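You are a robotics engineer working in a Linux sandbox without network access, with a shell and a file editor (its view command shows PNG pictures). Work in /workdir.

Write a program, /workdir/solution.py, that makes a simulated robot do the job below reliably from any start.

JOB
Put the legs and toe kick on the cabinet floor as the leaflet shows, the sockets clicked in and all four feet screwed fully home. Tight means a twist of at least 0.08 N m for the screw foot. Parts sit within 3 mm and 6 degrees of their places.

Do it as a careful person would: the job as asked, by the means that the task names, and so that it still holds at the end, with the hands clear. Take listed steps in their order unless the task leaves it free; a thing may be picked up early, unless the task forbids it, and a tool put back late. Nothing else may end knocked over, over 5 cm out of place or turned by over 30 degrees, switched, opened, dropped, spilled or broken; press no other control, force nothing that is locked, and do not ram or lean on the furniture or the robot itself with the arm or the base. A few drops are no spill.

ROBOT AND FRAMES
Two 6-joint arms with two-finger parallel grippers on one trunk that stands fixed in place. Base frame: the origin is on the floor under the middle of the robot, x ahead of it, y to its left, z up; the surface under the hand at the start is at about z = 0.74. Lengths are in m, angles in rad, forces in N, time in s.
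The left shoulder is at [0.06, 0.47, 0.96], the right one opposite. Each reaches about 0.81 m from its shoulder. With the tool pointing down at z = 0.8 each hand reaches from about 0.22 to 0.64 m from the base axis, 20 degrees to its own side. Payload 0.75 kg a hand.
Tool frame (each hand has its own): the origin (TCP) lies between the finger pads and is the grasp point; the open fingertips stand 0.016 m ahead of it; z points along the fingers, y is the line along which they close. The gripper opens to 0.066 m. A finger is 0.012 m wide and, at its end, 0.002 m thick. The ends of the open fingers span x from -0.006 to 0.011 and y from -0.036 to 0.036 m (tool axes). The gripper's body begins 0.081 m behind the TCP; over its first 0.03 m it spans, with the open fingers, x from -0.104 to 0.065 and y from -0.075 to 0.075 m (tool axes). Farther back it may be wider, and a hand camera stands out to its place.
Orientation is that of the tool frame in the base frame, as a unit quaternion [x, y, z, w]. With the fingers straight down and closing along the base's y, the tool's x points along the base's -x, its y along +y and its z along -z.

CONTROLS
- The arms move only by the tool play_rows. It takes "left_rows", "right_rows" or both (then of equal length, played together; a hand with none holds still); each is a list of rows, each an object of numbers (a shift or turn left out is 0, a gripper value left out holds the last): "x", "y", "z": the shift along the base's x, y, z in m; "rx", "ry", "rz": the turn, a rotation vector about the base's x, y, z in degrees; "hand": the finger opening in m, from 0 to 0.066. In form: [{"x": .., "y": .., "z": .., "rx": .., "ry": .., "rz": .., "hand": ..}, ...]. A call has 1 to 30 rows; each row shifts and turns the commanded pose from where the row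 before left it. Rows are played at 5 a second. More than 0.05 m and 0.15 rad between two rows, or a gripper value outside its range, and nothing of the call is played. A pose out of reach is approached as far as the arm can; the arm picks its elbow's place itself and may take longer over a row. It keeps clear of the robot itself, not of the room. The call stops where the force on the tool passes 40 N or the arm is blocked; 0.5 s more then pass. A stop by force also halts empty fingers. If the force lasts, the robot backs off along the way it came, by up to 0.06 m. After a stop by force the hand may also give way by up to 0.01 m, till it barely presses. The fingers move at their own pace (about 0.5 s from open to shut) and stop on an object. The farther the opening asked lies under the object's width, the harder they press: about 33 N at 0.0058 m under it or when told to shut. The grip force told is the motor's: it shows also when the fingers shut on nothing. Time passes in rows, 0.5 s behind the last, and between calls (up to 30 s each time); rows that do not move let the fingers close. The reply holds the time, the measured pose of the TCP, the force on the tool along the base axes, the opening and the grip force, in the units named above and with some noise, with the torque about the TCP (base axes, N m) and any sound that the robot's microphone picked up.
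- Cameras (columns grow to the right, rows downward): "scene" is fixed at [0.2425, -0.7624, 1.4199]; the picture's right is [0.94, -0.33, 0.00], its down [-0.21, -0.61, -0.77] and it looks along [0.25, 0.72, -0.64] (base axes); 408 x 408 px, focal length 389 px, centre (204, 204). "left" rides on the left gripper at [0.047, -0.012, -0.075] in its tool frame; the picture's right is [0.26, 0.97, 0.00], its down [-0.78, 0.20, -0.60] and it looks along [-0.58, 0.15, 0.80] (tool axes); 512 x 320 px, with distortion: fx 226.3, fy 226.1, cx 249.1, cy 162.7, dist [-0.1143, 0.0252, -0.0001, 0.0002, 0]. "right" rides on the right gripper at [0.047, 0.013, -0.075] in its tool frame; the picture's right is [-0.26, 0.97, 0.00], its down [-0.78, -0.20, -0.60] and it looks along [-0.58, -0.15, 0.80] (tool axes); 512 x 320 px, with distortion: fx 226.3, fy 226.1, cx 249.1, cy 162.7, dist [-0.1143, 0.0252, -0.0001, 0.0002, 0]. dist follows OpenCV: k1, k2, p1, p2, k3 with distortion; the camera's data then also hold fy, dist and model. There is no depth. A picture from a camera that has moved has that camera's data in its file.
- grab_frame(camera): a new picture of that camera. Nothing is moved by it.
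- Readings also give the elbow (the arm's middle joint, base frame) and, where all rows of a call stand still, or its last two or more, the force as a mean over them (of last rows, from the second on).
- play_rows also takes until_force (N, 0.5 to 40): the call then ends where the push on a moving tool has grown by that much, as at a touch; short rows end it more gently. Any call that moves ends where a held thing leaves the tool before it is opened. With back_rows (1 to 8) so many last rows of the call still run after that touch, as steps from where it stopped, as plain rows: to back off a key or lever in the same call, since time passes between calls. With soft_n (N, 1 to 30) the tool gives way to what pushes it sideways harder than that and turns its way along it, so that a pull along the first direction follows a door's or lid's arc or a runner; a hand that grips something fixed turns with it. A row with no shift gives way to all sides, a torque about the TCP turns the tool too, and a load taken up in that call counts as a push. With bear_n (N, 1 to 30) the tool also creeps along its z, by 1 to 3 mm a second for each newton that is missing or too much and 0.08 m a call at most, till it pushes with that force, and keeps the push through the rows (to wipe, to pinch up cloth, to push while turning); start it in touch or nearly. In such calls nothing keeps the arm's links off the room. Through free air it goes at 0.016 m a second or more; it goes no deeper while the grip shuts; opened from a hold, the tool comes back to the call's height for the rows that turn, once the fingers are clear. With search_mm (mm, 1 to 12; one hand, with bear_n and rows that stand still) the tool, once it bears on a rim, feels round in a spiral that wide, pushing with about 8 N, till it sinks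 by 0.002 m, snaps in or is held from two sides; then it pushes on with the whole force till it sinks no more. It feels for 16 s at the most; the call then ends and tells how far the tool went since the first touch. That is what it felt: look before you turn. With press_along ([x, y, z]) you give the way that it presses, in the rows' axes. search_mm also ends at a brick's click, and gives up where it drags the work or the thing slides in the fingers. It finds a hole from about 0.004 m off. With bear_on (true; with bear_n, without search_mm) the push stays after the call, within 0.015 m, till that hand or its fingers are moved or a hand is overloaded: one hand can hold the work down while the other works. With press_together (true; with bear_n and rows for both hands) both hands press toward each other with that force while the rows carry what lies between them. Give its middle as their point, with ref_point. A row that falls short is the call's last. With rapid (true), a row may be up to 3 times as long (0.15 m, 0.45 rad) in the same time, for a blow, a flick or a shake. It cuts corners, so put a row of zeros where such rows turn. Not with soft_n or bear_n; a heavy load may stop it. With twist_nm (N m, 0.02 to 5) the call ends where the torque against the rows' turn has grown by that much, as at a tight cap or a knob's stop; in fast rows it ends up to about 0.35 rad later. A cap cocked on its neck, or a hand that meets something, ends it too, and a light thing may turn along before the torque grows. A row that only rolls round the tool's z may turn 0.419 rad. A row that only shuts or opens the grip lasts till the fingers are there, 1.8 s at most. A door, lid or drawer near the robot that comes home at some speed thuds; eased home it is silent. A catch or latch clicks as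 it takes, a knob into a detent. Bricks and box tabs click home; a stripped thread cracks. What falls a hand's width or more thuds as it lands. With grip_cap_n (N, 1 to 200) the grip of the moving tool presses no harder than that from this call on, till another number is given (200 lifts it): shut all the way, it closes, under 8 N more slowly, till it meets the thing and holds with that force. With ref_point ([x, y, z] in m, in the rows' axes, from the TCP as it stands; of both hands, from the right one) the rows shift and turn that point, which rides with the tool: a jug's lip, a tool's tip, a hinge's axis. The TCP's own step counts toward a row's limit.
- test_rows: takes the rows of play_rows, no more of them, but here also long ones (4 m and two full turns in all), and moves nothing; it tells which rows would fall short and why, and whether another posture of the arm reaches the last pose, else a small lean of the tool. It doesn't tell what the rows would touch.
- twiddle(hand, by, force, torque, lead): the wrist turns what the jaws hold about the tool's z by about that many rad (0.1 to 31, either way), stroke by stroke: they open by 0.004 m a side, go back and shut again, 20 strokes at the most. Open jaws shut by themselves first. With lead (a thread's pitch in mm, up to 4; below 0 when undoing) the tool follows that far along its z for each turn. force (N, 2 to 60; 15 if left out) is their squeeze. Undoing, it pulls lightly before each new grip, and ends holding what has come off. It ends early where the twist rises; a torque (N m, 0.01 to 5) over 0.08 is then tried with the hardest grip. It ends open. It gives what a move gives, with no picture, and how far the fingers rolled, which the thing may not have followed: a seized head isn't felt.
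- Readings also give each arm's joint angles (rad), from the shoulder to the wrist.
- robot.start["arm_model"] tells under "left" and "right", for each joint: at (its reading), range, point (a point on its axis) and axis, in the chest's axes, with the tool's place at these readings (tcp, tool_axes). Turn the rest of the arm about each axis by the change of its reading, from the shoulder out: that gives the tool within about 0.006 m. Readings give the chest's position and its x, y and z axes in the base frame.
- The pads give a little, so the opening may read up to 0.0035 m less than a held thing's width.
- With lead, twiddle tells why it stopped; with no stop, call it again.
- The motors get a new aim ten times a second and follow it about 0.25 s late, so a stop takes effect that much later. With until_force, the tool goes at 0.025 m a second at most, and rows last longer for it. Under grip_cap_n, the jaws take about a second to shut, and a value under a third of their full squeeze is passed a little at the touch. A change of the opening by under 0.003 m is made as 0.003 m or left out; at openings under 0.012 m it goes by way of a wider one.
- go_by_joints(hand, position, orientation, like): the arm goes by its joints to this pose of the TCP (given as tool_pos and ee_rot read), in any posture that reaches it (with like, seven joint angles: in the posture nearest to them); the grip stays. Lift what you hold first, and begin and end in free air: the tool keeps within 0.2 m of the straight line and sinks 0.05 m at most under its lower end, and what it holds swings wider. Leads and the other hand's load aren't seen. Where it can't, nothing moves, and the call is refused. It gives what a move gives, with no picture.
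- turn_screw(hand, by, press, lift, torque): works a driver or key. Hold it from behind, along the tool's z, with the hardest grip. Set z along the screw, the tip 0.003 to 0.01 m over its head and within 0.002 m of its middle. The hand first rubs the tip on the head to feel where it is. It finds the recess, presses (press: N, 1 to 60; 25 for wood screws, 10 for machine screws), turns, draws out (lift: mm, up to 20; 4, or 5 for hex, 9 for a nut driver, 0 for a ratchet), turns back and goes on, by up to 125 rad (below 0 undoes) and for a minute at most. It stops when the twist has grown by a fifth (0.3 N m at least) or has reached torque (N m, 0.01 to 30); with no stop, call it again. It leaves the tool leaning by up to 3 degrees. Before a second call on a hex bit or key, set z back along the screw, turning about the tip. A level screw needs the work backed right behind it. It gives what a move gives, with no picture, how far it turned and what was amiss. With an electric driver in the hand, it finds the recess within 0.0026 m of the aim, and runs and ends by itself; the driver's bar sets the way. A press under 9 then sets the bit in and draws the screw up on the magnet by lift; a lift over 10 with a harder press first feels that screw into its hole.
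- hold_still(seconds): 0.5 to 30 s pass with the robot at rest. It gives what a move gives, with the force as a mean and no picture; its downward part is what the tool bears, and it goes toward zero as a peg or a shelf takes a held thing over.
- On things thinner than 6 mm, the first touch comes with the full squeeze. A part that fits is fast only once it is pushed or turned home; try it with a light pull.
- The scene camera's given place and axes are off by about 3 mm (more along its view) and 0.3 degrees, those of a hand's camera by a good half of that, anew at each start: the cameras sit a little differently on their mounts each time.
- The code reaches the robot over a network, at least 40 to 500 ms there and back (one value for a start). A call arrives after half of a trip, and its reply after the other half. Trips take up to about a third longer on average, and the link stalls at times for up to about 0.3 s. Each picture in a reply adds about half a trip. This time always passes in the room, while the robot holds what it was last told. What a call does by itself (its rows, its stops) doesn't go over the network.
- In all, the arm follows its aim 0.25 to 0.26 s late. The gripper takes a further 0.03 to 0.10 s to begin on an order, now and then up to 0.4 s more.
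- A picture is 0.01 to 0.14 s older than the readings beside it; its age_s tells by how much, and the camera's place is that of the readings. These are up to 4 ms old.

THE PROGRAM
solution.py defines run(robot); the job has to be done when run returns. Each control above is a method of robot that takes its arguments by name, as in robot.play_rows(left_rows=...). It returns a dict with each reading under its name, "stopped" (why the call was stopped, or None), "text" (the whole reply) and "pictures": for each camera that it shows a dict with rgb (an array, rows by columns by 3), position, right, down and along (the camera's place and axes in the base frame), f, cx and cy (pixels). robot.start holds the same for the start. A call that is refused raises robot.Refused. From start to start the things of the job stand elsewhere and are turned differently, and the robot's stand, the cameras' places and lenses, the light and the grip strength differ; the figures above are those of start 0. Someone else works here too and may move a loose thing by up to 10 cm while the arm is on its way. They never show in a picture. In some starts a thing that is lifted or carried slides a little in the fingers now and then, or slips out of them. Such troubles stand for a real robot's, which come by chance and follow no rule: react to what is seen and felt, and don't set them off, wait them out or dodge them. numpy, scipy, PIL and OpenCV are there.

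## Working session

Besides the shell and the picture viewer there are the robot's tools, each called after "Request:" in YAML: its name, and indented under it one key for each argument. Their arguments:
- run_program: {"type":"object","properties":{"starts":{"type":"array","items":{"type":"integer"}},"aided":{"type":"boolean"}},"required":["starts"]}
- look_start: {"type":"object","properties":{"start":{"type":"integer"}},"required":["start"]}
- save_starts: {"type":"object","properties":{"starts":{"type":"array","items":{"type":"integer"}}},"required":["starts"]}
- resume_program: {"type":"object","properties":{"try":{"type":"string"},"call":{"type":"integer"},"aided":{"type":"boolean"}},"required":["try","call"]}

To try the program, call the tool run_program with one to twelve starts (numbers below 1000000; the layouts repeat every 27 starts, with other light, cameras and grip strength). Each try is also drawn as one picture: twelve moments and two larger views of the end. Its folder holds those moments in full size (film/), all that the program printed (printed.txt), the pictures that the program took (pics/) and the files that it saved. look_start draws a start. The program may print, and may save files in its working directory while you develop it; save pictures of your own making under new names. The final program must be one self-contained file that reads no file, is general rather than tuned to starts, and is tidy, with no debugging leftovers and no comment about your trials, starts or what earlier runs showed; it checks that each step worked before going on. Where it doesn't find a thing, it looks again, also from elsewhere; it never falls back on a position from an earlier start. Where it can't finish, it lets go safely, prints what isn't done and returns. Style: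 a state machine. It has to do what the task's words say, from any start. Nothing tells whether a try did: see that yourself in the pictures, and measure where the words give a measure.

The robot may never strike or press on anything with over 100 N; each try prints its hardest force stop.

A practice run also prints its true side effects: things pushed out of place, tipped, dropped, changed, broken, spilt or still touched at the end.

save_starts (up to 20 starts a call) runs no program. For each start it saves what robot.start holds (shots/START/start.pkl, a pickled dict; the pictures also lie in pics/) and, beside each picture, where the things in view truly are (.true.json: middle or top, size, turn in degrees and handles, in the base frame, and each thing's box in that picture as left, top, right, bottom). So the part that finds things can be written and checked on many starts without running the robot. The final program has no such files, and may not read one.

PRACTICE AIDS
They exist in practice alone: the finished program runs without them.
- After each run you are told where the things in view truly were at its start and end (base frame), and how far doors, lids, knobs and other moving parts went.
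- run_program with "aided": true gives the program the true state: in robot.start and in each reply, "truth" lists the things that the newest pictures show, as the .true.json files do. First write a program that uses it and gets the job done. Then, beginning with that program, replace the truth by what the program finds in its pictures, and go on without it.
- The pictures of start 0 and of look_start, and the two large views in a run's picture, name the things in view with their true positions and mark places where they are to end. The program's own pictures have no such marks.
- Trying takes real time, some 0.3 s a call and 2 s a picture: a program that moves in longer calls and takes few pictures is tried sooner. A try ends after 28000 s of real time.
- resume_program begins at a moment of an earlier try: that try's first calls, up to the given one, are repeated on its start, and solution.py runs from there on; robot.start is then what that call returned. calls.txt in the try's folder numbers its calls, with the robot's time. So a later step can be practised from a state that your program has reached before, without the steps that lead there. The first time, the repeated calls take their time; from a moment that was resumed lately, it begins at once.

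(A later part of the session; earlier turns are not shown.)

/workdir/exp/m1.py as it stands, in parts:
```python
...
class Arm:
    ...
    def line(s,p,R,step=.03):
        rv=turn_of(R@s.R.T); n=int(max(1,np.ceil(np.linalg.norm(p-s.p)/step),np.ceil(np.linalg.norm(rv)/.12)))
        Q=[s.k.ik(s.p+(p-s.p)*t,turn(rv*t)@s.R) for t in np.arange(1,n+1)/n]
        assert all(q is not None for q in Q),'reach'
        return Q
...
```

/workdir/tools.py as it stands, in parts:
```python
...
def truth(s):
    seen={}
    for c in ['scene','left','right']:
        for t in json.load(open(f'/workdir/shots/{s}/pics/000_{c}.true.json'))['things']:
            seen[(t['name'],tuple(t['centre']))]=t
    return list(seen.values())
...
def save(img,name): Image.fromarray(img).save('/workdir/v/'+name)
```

View /workdir/v/a.png

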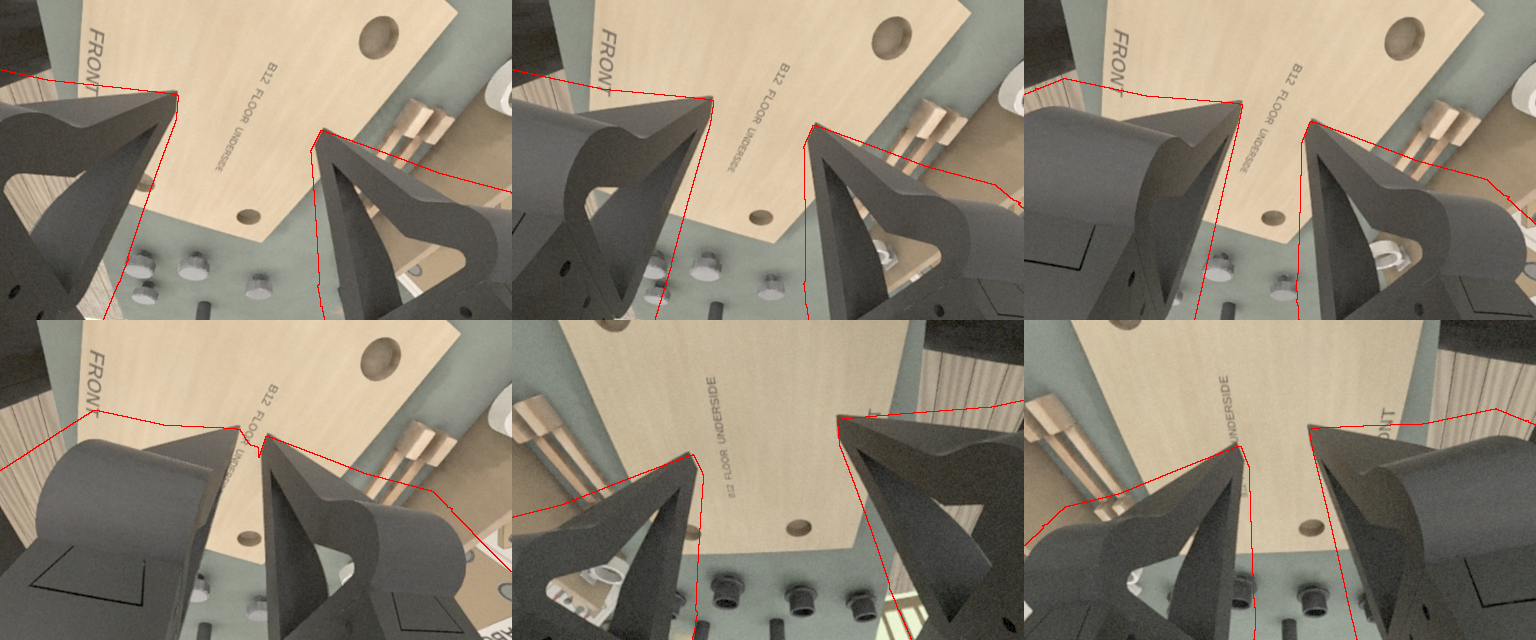

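```bash
cd /workdir; ls; ls exp src runs; cat exp/m1.py
```

```text
exp
pics
runs
sheet.py
shots
solution.py
src
start0
tools.py
v
exp:
a1.py
a2.py
a3.py
a4.py
a5.py
a6.py
a7.py
a8.py
a9.py
b1.py
b2.py
base0.py
cal.pkl
cam.py
e1.py
e10.py
e11.py
e12.py
e13.py
e14.py
e2.py
e3.py
e4.py
e5.py
e6.py
e7.py
e8.py
e9.py
ff.py
kin.py
m1.py
masks.pkl
th.pkl
views.py

runs:
003_start2
004_start0
005_start0
005_start7
005_start9
006_start0
007_start0
008_start0
009_start0
010_start0
011_start0
012_start0
013_start0
014_start0
015_start0
016_start0
017_start0
018_start7
019_start0

src:
import numpy as np, cv2, pickle, time
from scipy.spatial.transform import Rotation
np.set_printoptions(precision=1,suppress=True,linewidth=170)
TABLE=0.74; TOP=0.758
UPPER_ARM=float(np.hypot(0.05955,0.3)); ELBOW_SET=float(np.arctan2(0.05955,0.3)); FOREARM=0.3; HAND=0.1997
DOWN=np.diag([-1.,1,-1])
def rot_z(a): c,s=np.cos(a),np.sin(a); return np.array([[c,-s,0],[s,c,0],[0,0,1.]])
def rot_y(a): c,s=np.cos(a),np.sin(a); return np.array([[c,0,s],[0,1,0],[-s,0,c]])
def rot_x(a): c,s=np.cos(a),np.sin(a); return np.array([[1,0,0],[0,c,-s],[0,s,c]])
def turn(v): return cv2.Rodrigues(np.asarray(v,float))[0]
def turn_of(R): return Rotation.from_matrix(R).as_rotvec()
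def load_of(q):
    a1=q[1]+ELBOW_SET;a2=q[1]+q[2]; x1=UPPER_ARM*np.sin(a1);x2=FOREARM*np.sin(a2)
    x3=np.cos(q[4])*np.sin(a2)+np.sin(q[4])*np.cos(q[3])*np.cos(a2)
    return np.array([0,(2.05*x1+1.27*x2+.054*x3),(1.27*x2+.054*x3),-np.sin(q[3])*np.sin(q[4])*np.sin(a2),(np.cos(q[4])*np.cos(q[3])*np.sin(a2)+np.sin(q[4])*np.cos(a2)),0])
NONE=np.zeros(23)
class Kin:
    def __init__(s,side): s.sh=np.array([.06,.47*side,.96]); s.e=np.zeros(23)
    def bend(s,q,e):
        g=load_of(q); return e[:6]+np.r_[0,e[6]*(g[1]-.6),e[7]*(g[2]-.35),e[8]*g[3],e[9]*g[4],0]
    def fk(s,q,e=None):
        e=s.e if e is None else e; q=q+s.bend(q,e); A=turn([e[12],e[13],0])@rot_z(q[0]); B=A@rot_y(q[1]+ELBOW_SET); C=A@rot_y(q[1]+q[2]); F=C@rot_z(q[3])@rot_y(q[4])@rot_z(q[5])
        return s.sh+e[14:17]+(UPPER_ARM+e[10])*B[:,2]+(FOREARM+e[11])*C[:,2]+HAND*F[:,2],F
    def ik(s,p,R,e=None):
        e=s.e if e is None else e; B=turn([e[12],e[13],0]).T; R=B@R; w=B@(p-s.sh-e[14:17])-HAND*R[:,2]; l1,l2=UPPER_ARM+e[10],FOREARM+e[11]
        c=(w@w-l1*l1-l2*l2)/(2*l1*l2)
        if abs(c)>1: return None
        b=np.arccos(c); a=np.arctan2(np.hypot(w[0],w[1]),w[2])-np.arctan2(l2*np.sin(b),l1+l2*np.cos(b)); q1=np.arctan2(w[1],w[0]); M=(rot_z(q1)@rot_y(a+b)).T@R
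        t=np.array([q1,a-ELBOW_SET,b+ELBOW_SET,np.arctan2(M[1,2],M[0,2]),np.arccos(np.clip(M[2,2],-1,1)),np.arctan2(M[2,1],-M[2,0])])
        return t-s.bend(t-s.bend(t,e),e)
    def jac(s,q):
        p,R=s.fk(q); J=[]
        for d in np.eye(6)*1e-4:
            p2,R2=s.fk(q+d); J.append(np.r_[p2-p,turn_of(R2@R.T)]/1e-4)
        return np.array(J).T
LOG=[]
class Rec:
    def __init__(s,r): s.r=r; s.start=r.start; s.Refused=r.Refused; LOG.append(('start',{},r.start))
    def __getattr__(s,n):
        def f(**k):
            r=getattr(s.r,n)(**k); LOG.append((n,k,r)); return r
        return f
def dump(): pickle.dump(LOG,open('log.pkl','wb'))
def sag(q): g=load_of(q); return np.array([0,.004+.023*g[1],.007,0,0,0])
def play_of(q): g=load_of(q); return np.array([.003,.008+.011*g[1],.006,.004,.005,.004])
class Arm:
    def __init__(s,robot,name):
        s.r=robot; s.n=name; s.k=Kin(1 if name=='left' else -1); s.note(robot.start); s.aim=s.q-sag(s.q); s.slack=np.zeros(6)
    def note(s,r):
        s.rep=r; s.q=s.k.ik(np.array(r[s.n+'_tool_pos']),Rotation.from_quat(r[s.n+'_ee_rot']).as_matrix(),NONE); s.p,s.R=s.k.fk(s.q)
        s.open=r[s.n+'_opening']; s.F=np.array(r.get(s.n+'_mean force',r[s.n+'_contact_force']))
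    def sync(s):
        p,R=s.k.fk(s.aim,NONE); s.note(s.r.go_by_joints(hand=s.n,position=p.tolist(),orientation=Rotation.from_matrix(R).as_quat().tolist()))
    def play(s,aims,hand=None,still=0,**kw):
        rows=[];ends=[]; q0=s.aim; p0,R0=s.k.fk(q0,NONE)
        for q1 in aims:
            p1,R1=s.k.fk(q1,NONE); n=int(max(1,np.ceil(np.linalg.norm(p1-p0)/.045),np.ceil(np.linalg.norm(turn_of(R1@R0.T))/.135),np.ceil(np.abs(q1-q0).max()/.135)))
            for i in range(1,n+1):
                q=q0+(q1-q0)*i/n; p,R=s.k.fk(q,NONE); rows.append(dict(zip(('x','y','z','rx','ry','rz'),np.r_[p-p0,np.degrees(turn_of(R@R0.T))].tolist()))); ends.append(q); p0,R0=p,R
            q0=q1
        for _ in range(still): rows.append({'x':0.}); ends.append(q0)
        if hand is not None: rows[0]['hand']=hand
        for i in range(0,len(rows),30):
            r=s.r.play_rows(**{s.n+'_rows':rows[i:i+30]},**kw); s.note(r)
            if r['stopped']: s.aim=s.q.copy(); s.slack=np.zeros(6); return r['stopped']
            for q in ends[i:i+30]:
                h=play_of(q); s.slack=np.clip(s.slack+(q+sag(q))-(s.aim+sag(s.aim)),-h,h); s.aim=q
    def line(s,p,R,step=.03):
        rv=turn_of(R@s.R.T); n=int(max(1,np.ceil(np.linalg.norm(p-s.p)/step),np.ceil(np.linalg.norm(rv)/.12)))
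        Q=[s.k.ik(s.p+(p-s.p)*t,turn(rv*t)@s.R) for t in np.arange(1,n+1)/n]
        assert all(q is not None for q in Q),'reach'
        return Q
    def follow(s,Q,gain=.85,**kw):
        aims=[];q0=s.q;aim=s.aim;sl=s.slack
        for q in Q:
            d=q-q0; h=play_of(q); want=np.where(np.abs(d)>.0015,np.sign(d)*h,sl); go=np.abs(d)>.0015
            aim=aim+d*go+(want-sl)*gain-(sag(q)-sag(q0)); sl=want; q0=np.where(go,q,q0); aims.append(aim)
        r=s.play(aims,**kw)
        if not r: s.slack=sl
        return r
    def move(s,p,R,step=.03,**kw): return s.follow(s.line(np.array(p,float),R,step),**kw)
    def miss(s,p,R): return np.r_[(s.p-p)*1e3,turn_of(s.R@R.T)*1e3]
    def settle(s,p,R,n=4,tol=.0008,show=False):
        p=np.array(p,float); g=s.k.ik(p,R)
        for i in range(n):
            m=s.miss(p,R)
            if show: print('   settle',i,m,'dq',(s.q-g)*1e3)
            if np.linalg.norm(m[:2])<tol*1e3 and abs(m[2])<2.5e3*tol and np.linalg.norm(m[3:])<15: break
            s.follow([g],still=1)
    def grip(s,w,**kw): return s.play([],hand=w,still=3,**kw)
    def say(s,t=''):
        r=s.rep; x=[l for l in r['text'].split('\n') if not l.startswith(('left_','right_','chest','clock','left j','right j'))]
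        print(t,'t',r['clock'],'p',s.p*1e3,'F',s.F,'M',np.array(r[s.n+'_moment'])*100,'open %.1f'%(s.open*1e3),r[s.n+'_finger_force'],x if x else '')
    def snap(s): LOG.append(('pose',s.n,(s.p,s.R))); return s.r.grab_frame(camera=s.n)
def things(r,n): return [t for t in r['truth'] if t['name']==n]
def holes(f): return np.array(f['centre'][:2])+np.array([[-.11,-.05],[.11,-.05],[-.11,.08],[.11,.08]])@rot_z(np.radians(f['yaw']))[:2,:2].T
def setup(robot,start):
    r=Rec(robot); TH=pickle.load(open('/workdir/exp/th.pkl','rb')); A=[]
    for n in('left','right'):
        a=Arm(r,n); a.k.e=TH[start,n][0][:23]; a.note(r.start); a.sync(); A.append(a)
    return r,*A
def tool(arm,xy,tilt=0.,spin=0.):
    az=np.arctan2(xy[1]-arm.k.sh[1],xy[0]-arm.k.sh[0]); return rot_z(az)@rot_y(-tilt)@rot_z(spin)@DOWN
STIFF=.75*np.array([43,265,227,10.4,37,10.4])
def press(a,forces,show=True,stop_at_snap=False):
    J=a.k.jac(a.q); d=(J.T@[0,0,-1,0,0,0])/STIFF; q0=a.aim.copy()
    for f in forces:
        st=a.play([q0+d*f],still=1)
        if show: a.say('  press %g'%f)
        if st or (stop_at_snap and 'heard' in a.rep['text']): break
    if not st: a.play([q0],still=1); a.say('  relaxed')
def pick(a,xy,z,tilt=0.,spin=0.,hi=.92):
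    R=tool(a,xy,tilt,spin); a.move([*xy,hi],R,hand=.066); a.move([*xy,z+.035],R); a.settle([*xy,z+.03],R,n=2)
    a.move([*xy,z],R,step=.01); a.settle([*xy,z],R,n=2); a.grip(0.); a.say('grip'); a.snap(); off=a.p-[*xy,z]; a.move([*xy,hi],R); return off
def tr(a,name,near):
    r=a.snap(); T=things(r,name); t=min(T,key=lambda t:np.linalg.norm(np.array(t['centre'][:2])-near[:2])); return t
def over(a,xy,z,tilt=0.,spin=0.,hi=.92):
    R=tool(a,xy,tilt,spin); a.move([*xy,hi],R); a.move([*xy,z+.015],R); a.settle([*xy,z+.01],R,n=2); a.settle([*xy,z],R,n=3); a.say('over'); return R
def bear(a,f,q=None):
    q=a.q if q is None else q; d=(a.k.jac(q).T@[0,0,-1,0,0,0])/STIFF
    return q-sag(q)+d*f+np.sign(d)*play_of(q)*(np.abs(d)>2e-4)
```

```bash
cd /workdir; cat tools.py sheet.py; for f in cam ff a5 views b2; do echo "=== $f"; cat exp/$f.py; done
```

```text
import pickle, json, numpy as np, cv2
from PIL import Image
def load(s): return pickle.load(open(f'/workdir/shots/{s}/start.pkl','rb'))
def truth(s):
    seen={}
    for c in ['scene','left','right']:
        for t in json.load(open(f'/workdir/shots/{s}/pics/000_{c}.true.json'))['things']:
            seen[(t['name'],tuple(t['centre']))]=t
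    return list(seen.values())
def up(img,k,box=None,interp=cv2.INTER_CUBIC):
    if box: img=img[box[1]:box[3],box[0]:box[2]]
    return cv2.resize(img,None,fx=k,fy=k,interpolation=interp)
def save(img,name): Image.fromarray(img).save('/workdir/v/'+name)
import sys,glob
from tools import *
d=glob.glob('/workdir/runs/%s*'%sys.argv[1])[0]; fs=sorted(glob.glob(d+'/pics/*.png'),key=lambda f:int(f.split('/')[-1].split('_')[0]))[3:]
if len(sys.argv)>2: fs=eval('fs['+sys.argv[2]+']') if ':' in sys.argv[2] else [fs[int(i)] for i in sys.argv[2].split(',')]
ims=[]
for f in fs:
    im=np.array(Image.open(f).convert('RGB'))
    if im.shape[0]!=320: im=np.pad(cv2.resize(im,(320,320)),((0,0),(0,192),(0,0)))
    im=(255*(im/255.)**.7).astype(np.uint8); cv2.putText(im,f.split('/')[-1][:-4],(4,14),0,.5,(255,255,0),1); ims.append(im)
while len(ims)%3: ims.append(ims[0]*0)
save(np.vstack([np.hstack(ims[i:i+3]) for i in range(0,len(ims),3)]),'a.png')
=== cam
import numpy as np, cv2
class Cam:
    def __init__(s,pic,R=None,t=None):
        s.f=pic['f']; s.fy=pic.get('fy',s.f); s.c=np.array([pic['cx'],pic['cy']])-0.5
        d=pic.get('dist'); s.k=np.zeros(5) if d is None else np.array(d,float)
        s.R=np.array([pic['right'],pic['down'],pic['along']]).T if R is None else R
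        u,_,v=np.linalg.svd(s.R); s.R=u@v
        s.t=np.array(pic['position']) if t is None else t; s.rgb=pic['rgb']
    def pix(s,C):
        z=np.maximum(C[...,2],1e-3); x=C[...,0]/z; y=C[...,1]/z; r2=x*x+y*y
        g=1+s.k[0]*r2+s.k[1]*r2*r2
        return np.stack([(x*g+2*s.k[2]*x*y+s.k[3]*(r2+2*x*x))*s.f+s.c[0],(y*g+s.k[2]*(r2+2*y*y)+2*s.k[3]*x*y)*s.fy+s.c[1]],-1)
    def proj(s,P): return s.pix((np.asarray(P)-s.t)@s.R)
    def rays(s,uv):
        d=(np.asarray(uv,float)-s.c)/[s.f,s.fy]; x=d.copy()
        for _ in range(12):
            r2=(x*x).sum(-1,keepdims=True); x=d/(1+s.k[0]*r2+s.k[1]*r2*r2)
        return np.concatenate([x,np.ones_like(x[...,:1])],-1)
    def on(s,uv,z):
        d=s.rays(uv)@s.R.T; return s.t+d*((z-s.t[2])/d[...,2:])
=== ff
from tools import *
from exp.cam import *
from exp.kin import *
from scipy.ndimage import map_coordinates
def finger_masks():
    M={}
    for a in('left','right'):
        ims=[]
        for s in range(40):
            g=load(s)['pictures'][a]['rgb'].astype(float).max(2); ims.append(g/np.percentile(g,60))
        m=(np.percentile(ims,75,axis=0)<0.72).astype(np.uint8); M[a]=cv2.dilate(m,np.ones((11,11)))
    return M
HOLES=np.array([[-.11,-.05],[.11,-.05],[-.11,.08],[.11,.08]])
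def floor_pts(rh=0.0145,hx=.152,hy=.12,H=HOLES):
    P=[];N=[];K=[]
    for sg in(-1,1):
        for x in np.arange(-.146,.147,.004): P.append([x,sg*hy,0]);N.append([0,sg,0]);K.append(4+(sg>0))
        for y in np.arange(-.114,.115,.004): P.append([sg*hx,y,0]);N.append([sg,0,0]);K.append(6+(sg>0))
    for i,h in enumerate(H):
        for a in np.arange(32)*np.pi/16: u=np.array([np.cos(a),np.sin(a),0]);P.append(np.r_[h,0]+rh*u);N.append(-u);K.append(i)
    return np.array(P),np.array(N,float),np.array(K)
def fit(cam,mask,P,N,ranges=(30,24,16,10,6,3,3,2)):
    img=cam.rgb.astype(np.float32); g=cv2.GaussianBlur(img[...,0],(0,0),0.8); w=cv2.GaussianBlur(img[...,0]-img[...,2],(0,0),1.5)
    wood=(w>0.5*np.percentile(w,97))&(g>0.7*np.percentile(g,97)); wood=cv2.morphologyEx(wood.astype(np.uint8),cv2.MORPH_CLOSE,np.ones((5,5))).astype(np.float32)
    wood=cv2.GaussianBlur(wood,(0,0),1)
    for rg in ranges:
        C=(P-cam.t)@cam.R; uv=cam.pix(C); T=np.cross([0,0,1],N); d=cam.proj(P+T*1e-4)-uv; n=np.c_[d[:,1],-d[:,0]]; n/=np.linalg.norm(n,axis=1)[:,None]+1e-12
        n*=np.sign(((cam.proj(P+N*1e-4)-uv)*n).sum(1))[:,None]
        ts=np.arange(-rg-1,rg+1.1,.5); S=uv[:,None]+ts[None,:,None]*n[:,None]
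        smp=lambda im,c: map_coordinates(im,[S[...,1],S[...,0]],order=1,cval=c)
        pr=smp(wood if rg>5 else g,0); bad=smp(mask.astype(np.float32),1)>0
        G=pr[:,:-2]-pr[:,2:]; G[bad[:,:-2]|bad[:,2:]]=0
        k=np.clip(np.argmax(G*np.exp(-.5*(ts[1:-1]/rg)**2),1),1,G.shape[1]-2); i=np.arange(len(P)); a,b,c=G[i,k-1],G[i,k],G[i,k+1]
        off=ts[1:-1][k]+.25*(a-c)/np.minimum(a-2*b+c,-1e-6); ok=(b>(0.15 if rg>5 else 6))&(C[:,2]>.03)&(b>=a)&(b>=c)&(a>0)&(c>0)&((C[:,:2]**2).sum(1)<3*C[:,2]**2)
        if ok.sum()<30: return None
        E=uv+off[:,None]*n
        for it in range(4):
            C=(P-cam.t)@cam.R; u0=cam.pix(C); r=((E-u0)*n).sum(1); J=[]
            for j in range(6):
                e=np.eye(3)[j%3]*1e-5; Q=(P-cam.t-e) if j<3 else (P-cam.t)-np.cross(e,P-cam.t)
                J.append(((cam.pix(Q@cam.R)-u0)*n).sum(1)/1e-5)
            J=np.array(J).T; sc=max(.3,rg/4 if rg>3 else 0); W=ok/(1+(r/sc)**2)/sc**2
            A=J.T@(J*W[:,None]); x=np.linalg.solve(A+np.diag([1/.004**2]*3+[1/.05**2]*3)*(1 if rg>5 else .01),J.T@(W*r))
            cam.t=cam.t+x[:3]; cam.R=Rot.from_rotvec(x[3:]).as_matrix()@cam.R
    return dict(A=A,r=r,ok=ok,E=E,n=n,P=P)
if __name__=='__main__':
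    import sys
    M=finger_masks(); pickle.dump(M,open('exp/masks.pkl','wb')); out={}; ims=[]
    for s in(0,7,9):
        L=pickle.load(open(f'runs/005_start{s}/log.pkl','rb')); f=[t for t in L[0][2]['truth'] if t['name']=='cabinet floor'][0]
        P,N,K=floor_pts(); Rf=Rz(np.radians(f['yaw'])); P=P@Rf.T+[*f['centre'][:2],.758]; N=N@Rf.T; out[s]=[]
        for i,e in enumerate(L):
            if e[0]!='cmd': continue
            a=e[1]; pic=L[i+2][2]['pictures'][a]; r=L[i+1][2]; c0=Cam(pic); c=Cam(pic); res=fit(c,M[a],P,N)
            if res is None: continue
            good=res['ok']&(np.abs(res['r'])<1)
            p=np.array(r[a+'_tool_pos']); dR=c.R@c0.R.T; pt=c.t+dR@(p-c0.t); sd=np.sqrt(np.diag(np.linalg.inv(res['A'])))
            out[s].append(dict(a=a,pic=pic,r=r,cam=c,res=res,K=K,cmd=e[2],q=ik(a,p,Rot.from_quat(r[a+'_ee_rot']).as_matrix()),dp=pt-p,dr=Rot.from_matrix(dR).as_rotvec(),frac=good.sum()/res['ok'].sum(),ng=good.sum(),sd=sd))
            o=out[s][-1]
            if s==0:
                if len(ims)%3==0 or 1: print(s,a,np.round(o['q'],1),'dp',np.round(o['dp']*1e3,1),'dr',np.round(np.degrees(o['dr']),2),good.sum(),round(o['frac'],2),np.round(res['r'][good].std(),2))
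                im=pic['rgb'].copy()
                for u in c.proj(P): cv2.circle(im,tuple(np.round(u).astype(int).tolist()),1,(255,0,0),-1) if np.abs(u).max()<1e4 else 0
                ims.append(im)
    pickle.dump(out,open('exp/cal.pkl','wb'))
    save(np.vstack([np.hstack(ims[i*18:i*18+3]) for i in range(4)]),'a.png')
=== a5
from tools import *
from exp.kin import *
from exp.cam import *
from scipy.optimize import least_squares
np.set_printoptions(precision=2,suppress=True,linewidth=190)
D=pickle.load(open('exp/cal.pkl','rb'))
def grav(q):
    a1=q[1]+PHI;a2=q[1]+q[2]; x1=L1*np.sin(a1);x2=L2*np.sin(a2)
    x3=np.cos(q[4])*np.sin(a2)+np.sin(q[4])*np.cos(q[3])*np.cos(a2)
    return np.array([0,(2.05*x1+1.27*x2+.054*x3),(1.27*x2+.054*x3),-np.sin(q[3])*np.sin(q[4])*np.sin(a2)*.054,.054*(np.cos(q[4])*np.cos(q[3])*np.sin(a2)+np.sin(q[4])*np.cos(a2)),0])
rv=lambda v: Rot.from_rotvec(v).as_matrix()
def true(a,q,th):
    g=grav(q); q=q+th[:6]+np.r_[0,th[6]*(g[1]-.6),th[7]*(g[2]-.35),th[8]*g[3]/.054,th[9]*g[4]/.054,0]
    p,R,P,A=chain(a,q); p=p+th[10]*(P[2]-P[0])/L1+th[11]*(P[3]-P[2])/L2
    B=rv([th[12],th[13],0]); return SH[a]+th[14:17]+B@(p-SH[a]),B@R
SD=np.r_[[.02]*3,[.05]*3,.02,.02,.01,.01,.003,.003,.006,.006,[.006]*3,[.002]*3,[.005]*3]
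if __name__=='__main__':
  out={}
  for s in D:
    for a in('left','right'):
        O=[o for o in D[s] if o['a']==a and o['frac']>.9]
        for o in O:
            c0=Cam(o['pic']); p,R=fk(a,o['q']); o['mt']=R.T@(c0.t-p); o['mR']=R.T@c0.R
            g=o['res']['ok']&(np.abs(o['res']['r'])<.8); o['g']=g
        mt=np.mean([o['mt'] for o in O],0); mR=Rot.from_matrix([o['mR'] for o in O]).mean().as_matrix()
        for o in O: # exact reading from the camera's place
            c0=Cam(o['pic']); R=c0.R@mR.T; o['q']=ik(a,c0.t-R@mt,R)
        def cam(o,th):
            p,R=true(a,o['q'],th); return p+R@(mt+th[17:20]),R@rv(th[20:23])@mR
        def f(x,det=False):
            rs=[]
            for o in O:
                t,R=cam(o,x); g=o['g']; e=o['res']; c=o['cam']; K=o['K'][g]
                u=(c.pix((e['P'][g]-t)@R)-c.c)*(1+x[24])+c.c
                r=((e['E'][g]-u)*e['n'][g]).sum(1)-x[23]; rs.append(r)
            return rs if det else np.r_[np.hstack(rs)/1.0,x[:23]/SD,x[23]/.3,x[24]/.005]
        x=least_squares(f,np.zeros(25),x_scale=np.r_[SD,.3,.005]).x; rs=f(x,True); K=np.hstack([o['K'][o['g']] for o in O]); r=np.hstack(rs)
        d=np.array([np.r_[(o['cam'].t-cam(o,x)[0])*1e3,np.degrees(Rot.from_matrix(o['cam'].R@cam(o,x)[1].T).as_rotvec())] for o in O])
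        print(s,a,'px',r.std().round(2),'by edge',np.array([r[K==k].mean() for k in range(8)]),'dev',d.std(0)); print('    ',np.round(x[:23]*1e3,1),x[23].round(2),x[24].round(4),mt*1e3)
        out[s,a]=(x,mt,mR)
  pickle.dump(out,open('exp/th.pkl','wb'))
=== views
from tools import *
from exp.kin import *
from exp.cam import *
from exp.a5 import true,rv
TH=pickle.load(open('exp/th.pkl','rb')); M=pickle.load(open('exp/masks.pkl','rb'))
def views(run,s):
    L=pickle.load(open(run+'/log.pkl','rb')); V=[]
    for e in L:
        if e[0]=='grab_frame' and e[1]['camera']!='scene':
            a=e[1]['camera']; pic=e[2]['pictures'][a]; x,mt,mR=TH[s,a]; c0=Cam(pic); R=c0.R@mR.T; q=ik(a,c0.t-R@mt,R)
            if q is None: continue
            p,R=true(a,q,x); c=Cam(pic,R@rv(x[20:23])@mR,p+R@(mt+x[17:20])); c.a=a; c.mask=M[a]; V.append(c)
    return V,L[0][2]['truth']
=== b2
from exp.views import *
for s in (0,7,9):
    V,T=views('runs/005_start%d'%s,s); f=[t for t in T if t['name']=='cabinet floor'][0]
    g=np.stack(np.meshgrid(np.linspace(-.14,.14,15),np.linspace(-.11,.11,12),[0]),-1).reshape(-1,3); P=g@Rz(np.radians(f['yaw'])).T+[*f['centre'][:2],.758]
    m=np.stack(np.meshgrid(np.linspace(.27,.7,25),np.r_[np.linspace(-.5,-.3,12),np.linspace(.25,.5,12)],[.74]),-1).reshape(-1,3)
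    for a in('left','right'):
        o=[]
        for c in [c for c in V if c.a==a]:
            row=[]
            for Q in(P,m):
                uv=np.round(c.proj(Q)).astype(int); C=(Q-c.t)@c.R; ok=(uv>=0).all(1)&(uv<[512,320]).all(1)&(C[:,2]>.6*np.hypot(C[:,0],C[:,1])); uv=uv[ok]; uv=uv[c.mask[uv[:,1],uv[:,0]]==0]
                row+=list(np.median(c.rgb[uv[:,1],uv[:,0]],0)) if len(uv)>15 else [np.nan]*3
            o.append(row)
        o=np.array(o); print(s,a,'floor/mat min',np.nanmin(o,0),'med',np.nanmedian(o,0),'max',np.nanmax(o,0))
V,T=views('runs/019_start0',0); L=pickle.load(open('runs/019_start0/log.pkl','rb')); Ps=[e[2] for e in L if e[0]=='pose']
from exp.a5 import rv
ims=[]
for i,o in((0,.0661),(1,.0458),(2,.0311),(3,.0119),(10,.0661),(11,.031)):
    c=V[i]; x,mt,mR=TH[0,c.a]; t=mt+x[17:20]; R=rv(x[20:23])@mR
    if i in(0,10): print(c.a,mt*1e3,np.round(mR.T,4).tolist())
    uv=np.stack(np.meshgrid(np.arange(512),np.arange(320)),-1); d=c.rays(uv)@R.T; m=np.zeros((320,512),bool)
    for sg in(1,-1):
        for planes in([([0,0,1],.0165),([0,0,-1],.047),([1,0,.36],.0062+.36*.016),([-1,0,.36],.0062+.36*.016),([0,-sg,0],-o/2),([0,sg,.40],o/2+.0025+.40*.016)],
                      [([0,0,1],-.040),([0,0,-1],.1),([1,0,0],.028),([-1,0,0],.028),([0,-sg,0],-o/2),([0,sg,0],o/2+.029)]):
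            lo=np.zeros((320,512)); hi=lo+1
            for n,k in planes:
                den=d@np.array(n,float); s_=(k-t@np.array(n,float))/np.where(np.abs(den)<1e-9,1e-9,den); hi=np.where(den>=0,np.minimum(hi,s_),hi); lo=np.where(den<0,np.maximum(lo,s_),lo)
            m|=lo<hi
    im=(255*(c.rgb/255.)**.6).astype(np.uint8); e=cv2.morphologyEx(m.astype(np.uint8),cv2.MORPH_GRADIENT,np.ones((2,2)))>0; im[e]=[255,0,0]; ims.append(im)
save(np.vstack([np.hstack(ims[:3]),np.hstack(ims[3:])]),'a.png')
```

View /workdir/start0/pics/000_scene.png

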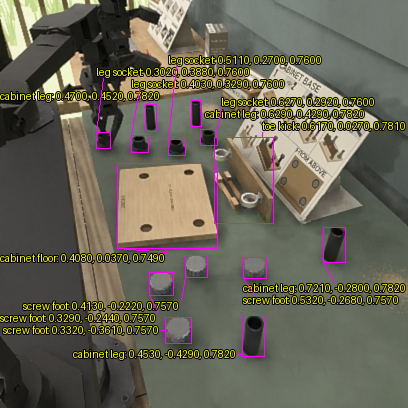

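```bash
cd /workdir; cat exp/e14.py; cat exp/e12.py; cat exp/e13.py; python -c "
from tools import *
for t in truth(0): print(t)
"; cat exp/b1.py | head -60
```

```text
def run(robot):
    try:
        r,L,Rr=setup(robot,0)
        Rr.move([.3,-.3,1.0],DOWN)
        p=[.42,.08,.86]; L.move([.42,.08,.95],tool(L,p,0,0)); L.move(p,rot_z(-1.57)@DOWN)
        for w in (.066,.046,.031,.012):
            L.grip(w); L.say(); L.snap()
        L.grip(.066); L.move([.42,.08,.95],L.R)
        Rv=rot_z(1.3)@rot_y(-.75)@DOWN; Rr.move([.33,-.17,1.0],Rv,still=1)
        for a in (0,-.8,-1.57,-2.4,-3.14,1.57):
            q=L.aim.copy(); q[5]=L.k.ik(np.array([.42,.08,.95]),rot_z(a)@DOWN)[5]; L.play([q],still=1); LOG.append(('other','left',(L.p,L.R))); Rr.snap()
        L.move([.3,.35,1.05],DOWN); Rr.move([.38,-.02,.93],tool(Rr,[.38,-.02]));  Rr.move([.38,-.0,.86],rot_z(1.57)@DOWN)
        for w in (.066,.031):
            Rr.grip(w); Rr.snap()
    finally: dump()
def st(a):
    q=a.snap(); print('     ',[(n[-4:],x['yaw'],x['centre'],x['tilt']) for n in('leg socket','cabinet floor') for x in things(q,n) if np.linalg.norm(x['centre'][:2]-a.p[:2])<(.25 if 'floor' in n else .02)])
def run(robot):
    try:
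        r,L,Rr=setup(robot,0); L.say('a'); st(L); p=L.p.copy(); R=L.R.copy()
        L.move(p+[0,0,.002],R,still=1); L.say('b'); st(L)
        L.move(p+[-.03,-.03,.002],R,step=.005,still=1); L.say('c'); st(L)
        L.move(p+[-.03,-.06,.002],R,step=.005,still=1); L.say('d'); st(L)
        L.move(p+[-.08,-.10,.002],rot_z(.7)@R,step=.005,still=1); L.say('e'); st(L)
        L.move(p+[-.08,-.10,.012],rot_z(.7)@R,step=.005,still=1); L.say('lift'); st(L)
        L.move(p+[-.08,-.10,.0],rot_z(.7)@R,step=.005,still=1); L.say('down'); st(L)
        L.grip(.066); L.move(L.p+[0,0,.12],L.R); st(L)
    finally: dump()
def st(a,t=''):
    q=a.snap(); print(t,(a.p*1e3),[(x['yaw'],x['centre'],x['tilt'],x['foot_top_z']) for x in things(q,'toe kick')])
def run(robot):
    try:
        r,L,Rr=setup(robot,7); L.move([.3,.35,1.0],DOWN); print(things(r.start,'toe kick'))
        A=Rr
        for p,t,s in (([.5,-.2,.95],.2,0),([.52,-.2,.88],.3,0),([.55,-.27,.90],.1,0),([.55,-.30,.90],.3,-1.2),([.56,-.33,.90],.2,1.2),([.53,-.12,.88],.5,0),([.57,-.13,.90],.7,0),([.55,-.04,.90],.8,0)):
            A.move(p,tool(A,p,t,s),still=1); st(A)
        A.move([.56,-.26,.92],tool(A,[.56,-.26],.2))
        R=rot_x(.3)@rot_z(np.pi/2)@DOWN; g=np.array([.595,-.26,.808]); A.move(g+[0,0,.08],R); st(A); A.move(g+[0,0,.02],R); A.settle(g,R); st(A); A.grip(0.); A.say('grip'); st(A)
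        for dz in (.01,.02,.04,.07,.1): A.move(g+[0,0,dz],R,still=1); st(A,'up')
        A.note(r.hold_still(seconds=20)); st(A,'hold'); A.move([.4,-.26,.93],R,still=1); st(A,'carried'); r.grab_frame(camera='scene')
        L.move([.36,.12,1.02],tool(L,[.36,.12],0,0)); st(L)
        A.move([.4,-.1,.9],R,still=1); st(A,'carried'); st(L)
    finally: dump()
{'name': 'cabinet floor', 'centre': [0.408, 0.037, 0.749], 'size': [0.304, 0.24, 0.018], 'yaw': -101.0, 'tilt': 0, 'foot_top_z': [0.74, 0.758], 'box': [247, 23, 458, 164]}
{'name': 'cabinet leg', 'centre': [0.629, 0.429, 0.782], 'size': [0.032, 0.032, 0.085], 'yaw': -72.0, 'tilt': 0, 'foot_top_z': [0.74, 0.825]}
{'name': 'cabinet leg', 'centre': [0.47, 0.452, 0.782], 'size': [0.032, 0.032, 0.085], 'yaw': -34.0, 'tilt': 0, 'foot_top_z': [0.74, 0.825]}
{'name': 'cabinet leg', 'centre': [0.721, -0.28, 0.782], 'size': [0.032, 0.032, 0.085], 'yaw': -111.0, 'tilt': 0, 'foot_top_z': [0.74, 0.825], 'box': [203, 228, 221, 263]}
{'name': 'cabinet leg', 'centre': [0.453, -0.429, 0.782], 'size': [0.032, 0.032, 0.085], 'yaw': 62.0, 'tilt': 0, 'foot_top_z': [0.74, 0.825], 'box': [94, 156, 123, 178]}
{'name': 'toe kick', 'centre': [0.617, 0.027, 0.781], 'size': [0.304, 0.064, 0.082], 'yaw': 88.0, 'tilt': 0, 'foot_top_z': [0.74, 0.822], 'box': [265, 192, 381, 234]}
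{'name': 'leg socket', 'centre': [0.403, 0.329, 0.76], 'size': [0.056, 0.056, 0.041], 'yaw': 139.0, 'tilt': 0, 'foot_top_z': [0.74, 0.781], 'box': [490, 59, 515, 94]}
{'name': 'leg socket', 'centre': [0.627, 0.292, 0.76], 'size': [0.056, 0.056, 0.041], 'yaw': 30.0, 'tilt': 0, 'foot_top_z': [0.74, 0.781], 'box': [437, 185, 467, 196]}
{'name': 'leg socket', 'centre': [0.302, 0.388, 0.76], 'size': [0.056, 0.056, 0.041], 'yaw': -102.0, 'tilt': 0, 'foot_top_z': [0.74, 0.781]}
{'name': 'leg socket', 'centre': [0.511, 0.27, 0.76], 'size': [0.056, 0.056, 0.041], 'yaw': -166.0, 'tilt': 0, 'foot_top_z': [0.74, 0.781]}
{'name': 'screw foot', 'centre': [0.532, -0.268, 0.757], 'size': [0.048, 0.048, 0.034], 'yaw': -169.0, 'tilt': 0, 'foot_top_z': [0.74, 0.774], 'box': [182, 176, 205, 197]}
{'name': 'screw foot', 'centre': [0.332, -0.361, 0.757], 'size': [0.048, 0.048, 0.034], 'yaw': -41.0, 'tilt': 0, 'foot_top_z': [0.74, 0.774], 'box': [93, 97, 123, 125]}
{'name': 'screw foot', 'centre': [0.413, -0.222, 0.757], 'size': [0.048, 0.048, 0.034], 'yaw': -118.0, 'tilt': 0, 'foot_top_z': [0.74, 0.774], 'box': [180, 122, 208, 150]}
{'name': 'screw foot', 'centre': [0.329, -0.244, 0.757], 'size': [0.048, 0.048, 0.034], 'yaw': -93.0, 'tilt': 0, 'foot_top_z': [0.74, 0.774], 'box': [149, 80, 181, 110]}
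from exp.views import *
V,T=views('runs/019_start0',0); L=pickle.load(open('runs/019_start0/log.pkl','rb')); O=[e[2] for e in L if e[0]=='other']
out=[]
for i,ax in((0,0),(4,0),(2,1),(5,1)):
    p,R=O[i]; c=V[4+i]; a,z=np.meshgrid(np.arange(-.13,.13,.0006),np.arange(-.26,.04,.0006))
    P=p+a[...,None]*R[:,ax]+z[...,None]*R[:,2]; uv=c.proj(P).astype(np.float32); im=cv2.remap(c.rgb,uv[...,0],uv[...,1],cv2.INTER_CUBIC); im=(255*(im/255.)**.55).astype(np.uint8)
    for g in range(-120,130,20): x=int((g+130)/.6); im[:,x]=im[:,x]//2+[100,0,0]; cv2.putText(im,str(g),(x-10,12),0,.3,(255,255,0),1)
    for g in range(-240,40,20): y=int((g+260)/.6); im[y]=im[y]//2+[100,0,0]; cv2.putText(im,str(g),(0,y),0,.35,(255,255,0),1)
    out.append(im); print(R.T@(c.t-p))
save(np.hstack(out),'a.png')
```

```bash
cd /workdir; cat > lay.py <<'E'
from tools import *
import sys
def rz(a): return np.array([[np.cos(a),-np.sin(a)],[np.sin(a),np.cos(a)]])
ims=[]
S=400
def P(x,y): return (int((0.62-y)*S),int((0.9-x)*S))
for s in range(27):
    im=np.full((int(.72*S),int(1.24*S),3),255,np.uint8)
    for sg in(1,-1): cv2.circle(im,P(.06,.47*sg),int(.58*S),(200,200,255),1)
    for t in truth(s):
        c=np.array(t['centre'][:2]); n=t['name']
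        if n in('cabinet floor','toe kick','leaflet'):
            R=rz(np.radians(t['yaw'])); h=np.array(t['size'][:2])/2
            q=[P(*(c+R@(h*k))) for k in([1,1],[1,-1],[-1,-1],[-1,1])]; cv2.polylines(im,[np.array(q)],True,(150,90,0),1)
            if n=='cabinet floor':
                for k in [[-.11,-.05],[.11,-.05],[-.11,.08],[.11,.08]]: cv2.circle(im,P(*(c+R@k)),6,(255,0,0) if k[1]<0 else (0,0,0),1)
            if n=='toe kick':
                cv2.line(im,P(*(c+R@[-.152,-.026])),P(*(c+R@[.152,-.026])),(255,0,0),2)
        else: cv2.circle(im,P(*c),int(t['size'][0]/2*S),{'cabinet leg':(0,0,255),'leg socket':(0,0,0),'screw foot':(0,160,0)}.get(n,(255,0,255)),-1)
    cv2.line(im,P(.24,-.62),P(.24,.62),(0,0,0),1)
    cv2.putText(im,str(s),(5,20),0,.7,(0,0,0),2); cv2.rectangle(im,(0,0),(im.shape[1]-1,im.shape[0]-1),(100,100,100),1); ims.append(im)
ims.append(ims[0]*0)
save(np.vstack([np.hstack(ims[i:i+4]) for i in range(0,28,4)]),'a.png')
E
python lay.py; python -c "
from tools import *
import collections
for s in range(27): print(s,dict(collections.Counter(t['name'] for t in truth(s))))
" | head -30
```

```text
0 {'cabinet floor': 1, 'cabinet leg': 4, 'toe kick': 1, 'leg socket': 4, 'screw foot': 4}
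1 {'cabinet floor': 1, 'cabinet leg': 4, 'toe kick': 1, 'leg socket': 4, 'screw foot': 4}
2 {'cabinet floor': 1, 'cabinet leg': 4, 'toe kick': 1, 'leg socket': 4, 'screw foot': 4}
3 {'cabinet floor': 1, 'cabinet leg': 4, 'toe kick': 1, 'leg socket': 4, 'screw foot': 4}
4 {'cabinet floor': 1, 'cabinet leg': 4, 'toe kick': 1, 'leg socket': 4, 'screw foot': 4}
5 {'cabinet floor': 1, 'cabinet leg': 4, 'toe kick': 1, 'leg socket': 4, 'screw foot': 4}
6 {'cabinet floor': 1, 'cabinet leg': 4, 'toe kick': 1, 'leg socket': 4, 'screw foot': 4}
7 {'cabinet floor': 1, 'cabinet leg': 4, 'toe kick': 1, 'leg socket': 4, 'screw foot': 4}
8 {'cabinet floor': 1, 'cabinet leg': 4, 'toe kick': 1, 'leg socket': 4, 'screw foot': 4}
9 {'cabinet floor': 1, 'cabinet leg': 4, 'toe kick': 1, 'leg socket': 4, 'screw foot': 4}
10 {'cabinet floor': 1, 'cabinet leg': 4, 'toe kick': 1, 'leg socket': 4, 'screw foot': 4}
11 {'cabinet floor': 1, 'cabinet leg': 4, 'toe kick': 1, 'leg socket': 4, 'screw foot': 4}
12 {'cabinet floor': 1, 'cabinet leg': 4, 'toe kick': 1, 'leg socket': 4, 'screw foot': 4}
13 {'cabinet floor': 1, 'cabinet leg': 4, 'toe kick': 1, 'leg socket': 4, 'screw foot': 4}
14 {'cabinet floor': 1, 'cabinet leg': 4, 'toe kick': 1, 'leg socket': 4, 'screw foot': 4}
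15 {'cabinet floor': 1, 'cabinet leg': 4, 'toe kick': 1, 'leg socket': 4, 'screw foot': 4}
16 {'cabinet floor': 1, 'cabinet leg': 4, 'toe kick': 1, 'leg socket': 4, 'screw foot': 4}
17 {'cabinet floor': 1, 'cabinet leg': 4, 'toe kick': 1, 'leg socket': 4, 'screw foot': 4}
18 {'cabinet floor': 1, 'cabinet leg': 4, 'toe kick': 1, 'leg socket': 4, 'screw foot': 4}
19 {'cabinet floor': 1, 'cabinet leg': 4, 'toe kick': 1, 'leg socket': 4, 'screw foot': 4}
20 {'cabinet floor': 1, 'cabinet leg': 3, 'toe kick': 1, 'leg socket': 4, 'screw foot': 4}
21 {'cabinet floor': 1, 'cabinet leg': 4, 'toe kick': 1, 'leg socket': 4, 'screw foot': 4}
22 {'cabinet floor': 1, 'cabinet leg': 4, 'toe kick': 1, 'leg socket': 4, 'screw foot': 4}
23 {'cabinet floor': 1, 'cabinet leg': 4, 'toe kick': 1, 'leg socket': 4, 'screw foot': 4}
24 {'cabinet floor': 1, 'cabinet leg': 4, 'toe kick': 1, 'leg socket': 4, 'screw foot': 4}
25 {'cabinet floor': 1, 'cabinet leg': 4, 'toe kick': 1, 'leg socket': 4, 'screw foot': 4}
26 {'cabinet floor': 1, 'cabinet leg': 4, 'toe kick': 1, 'leg socket': 4, 'screw foot': 4}
```

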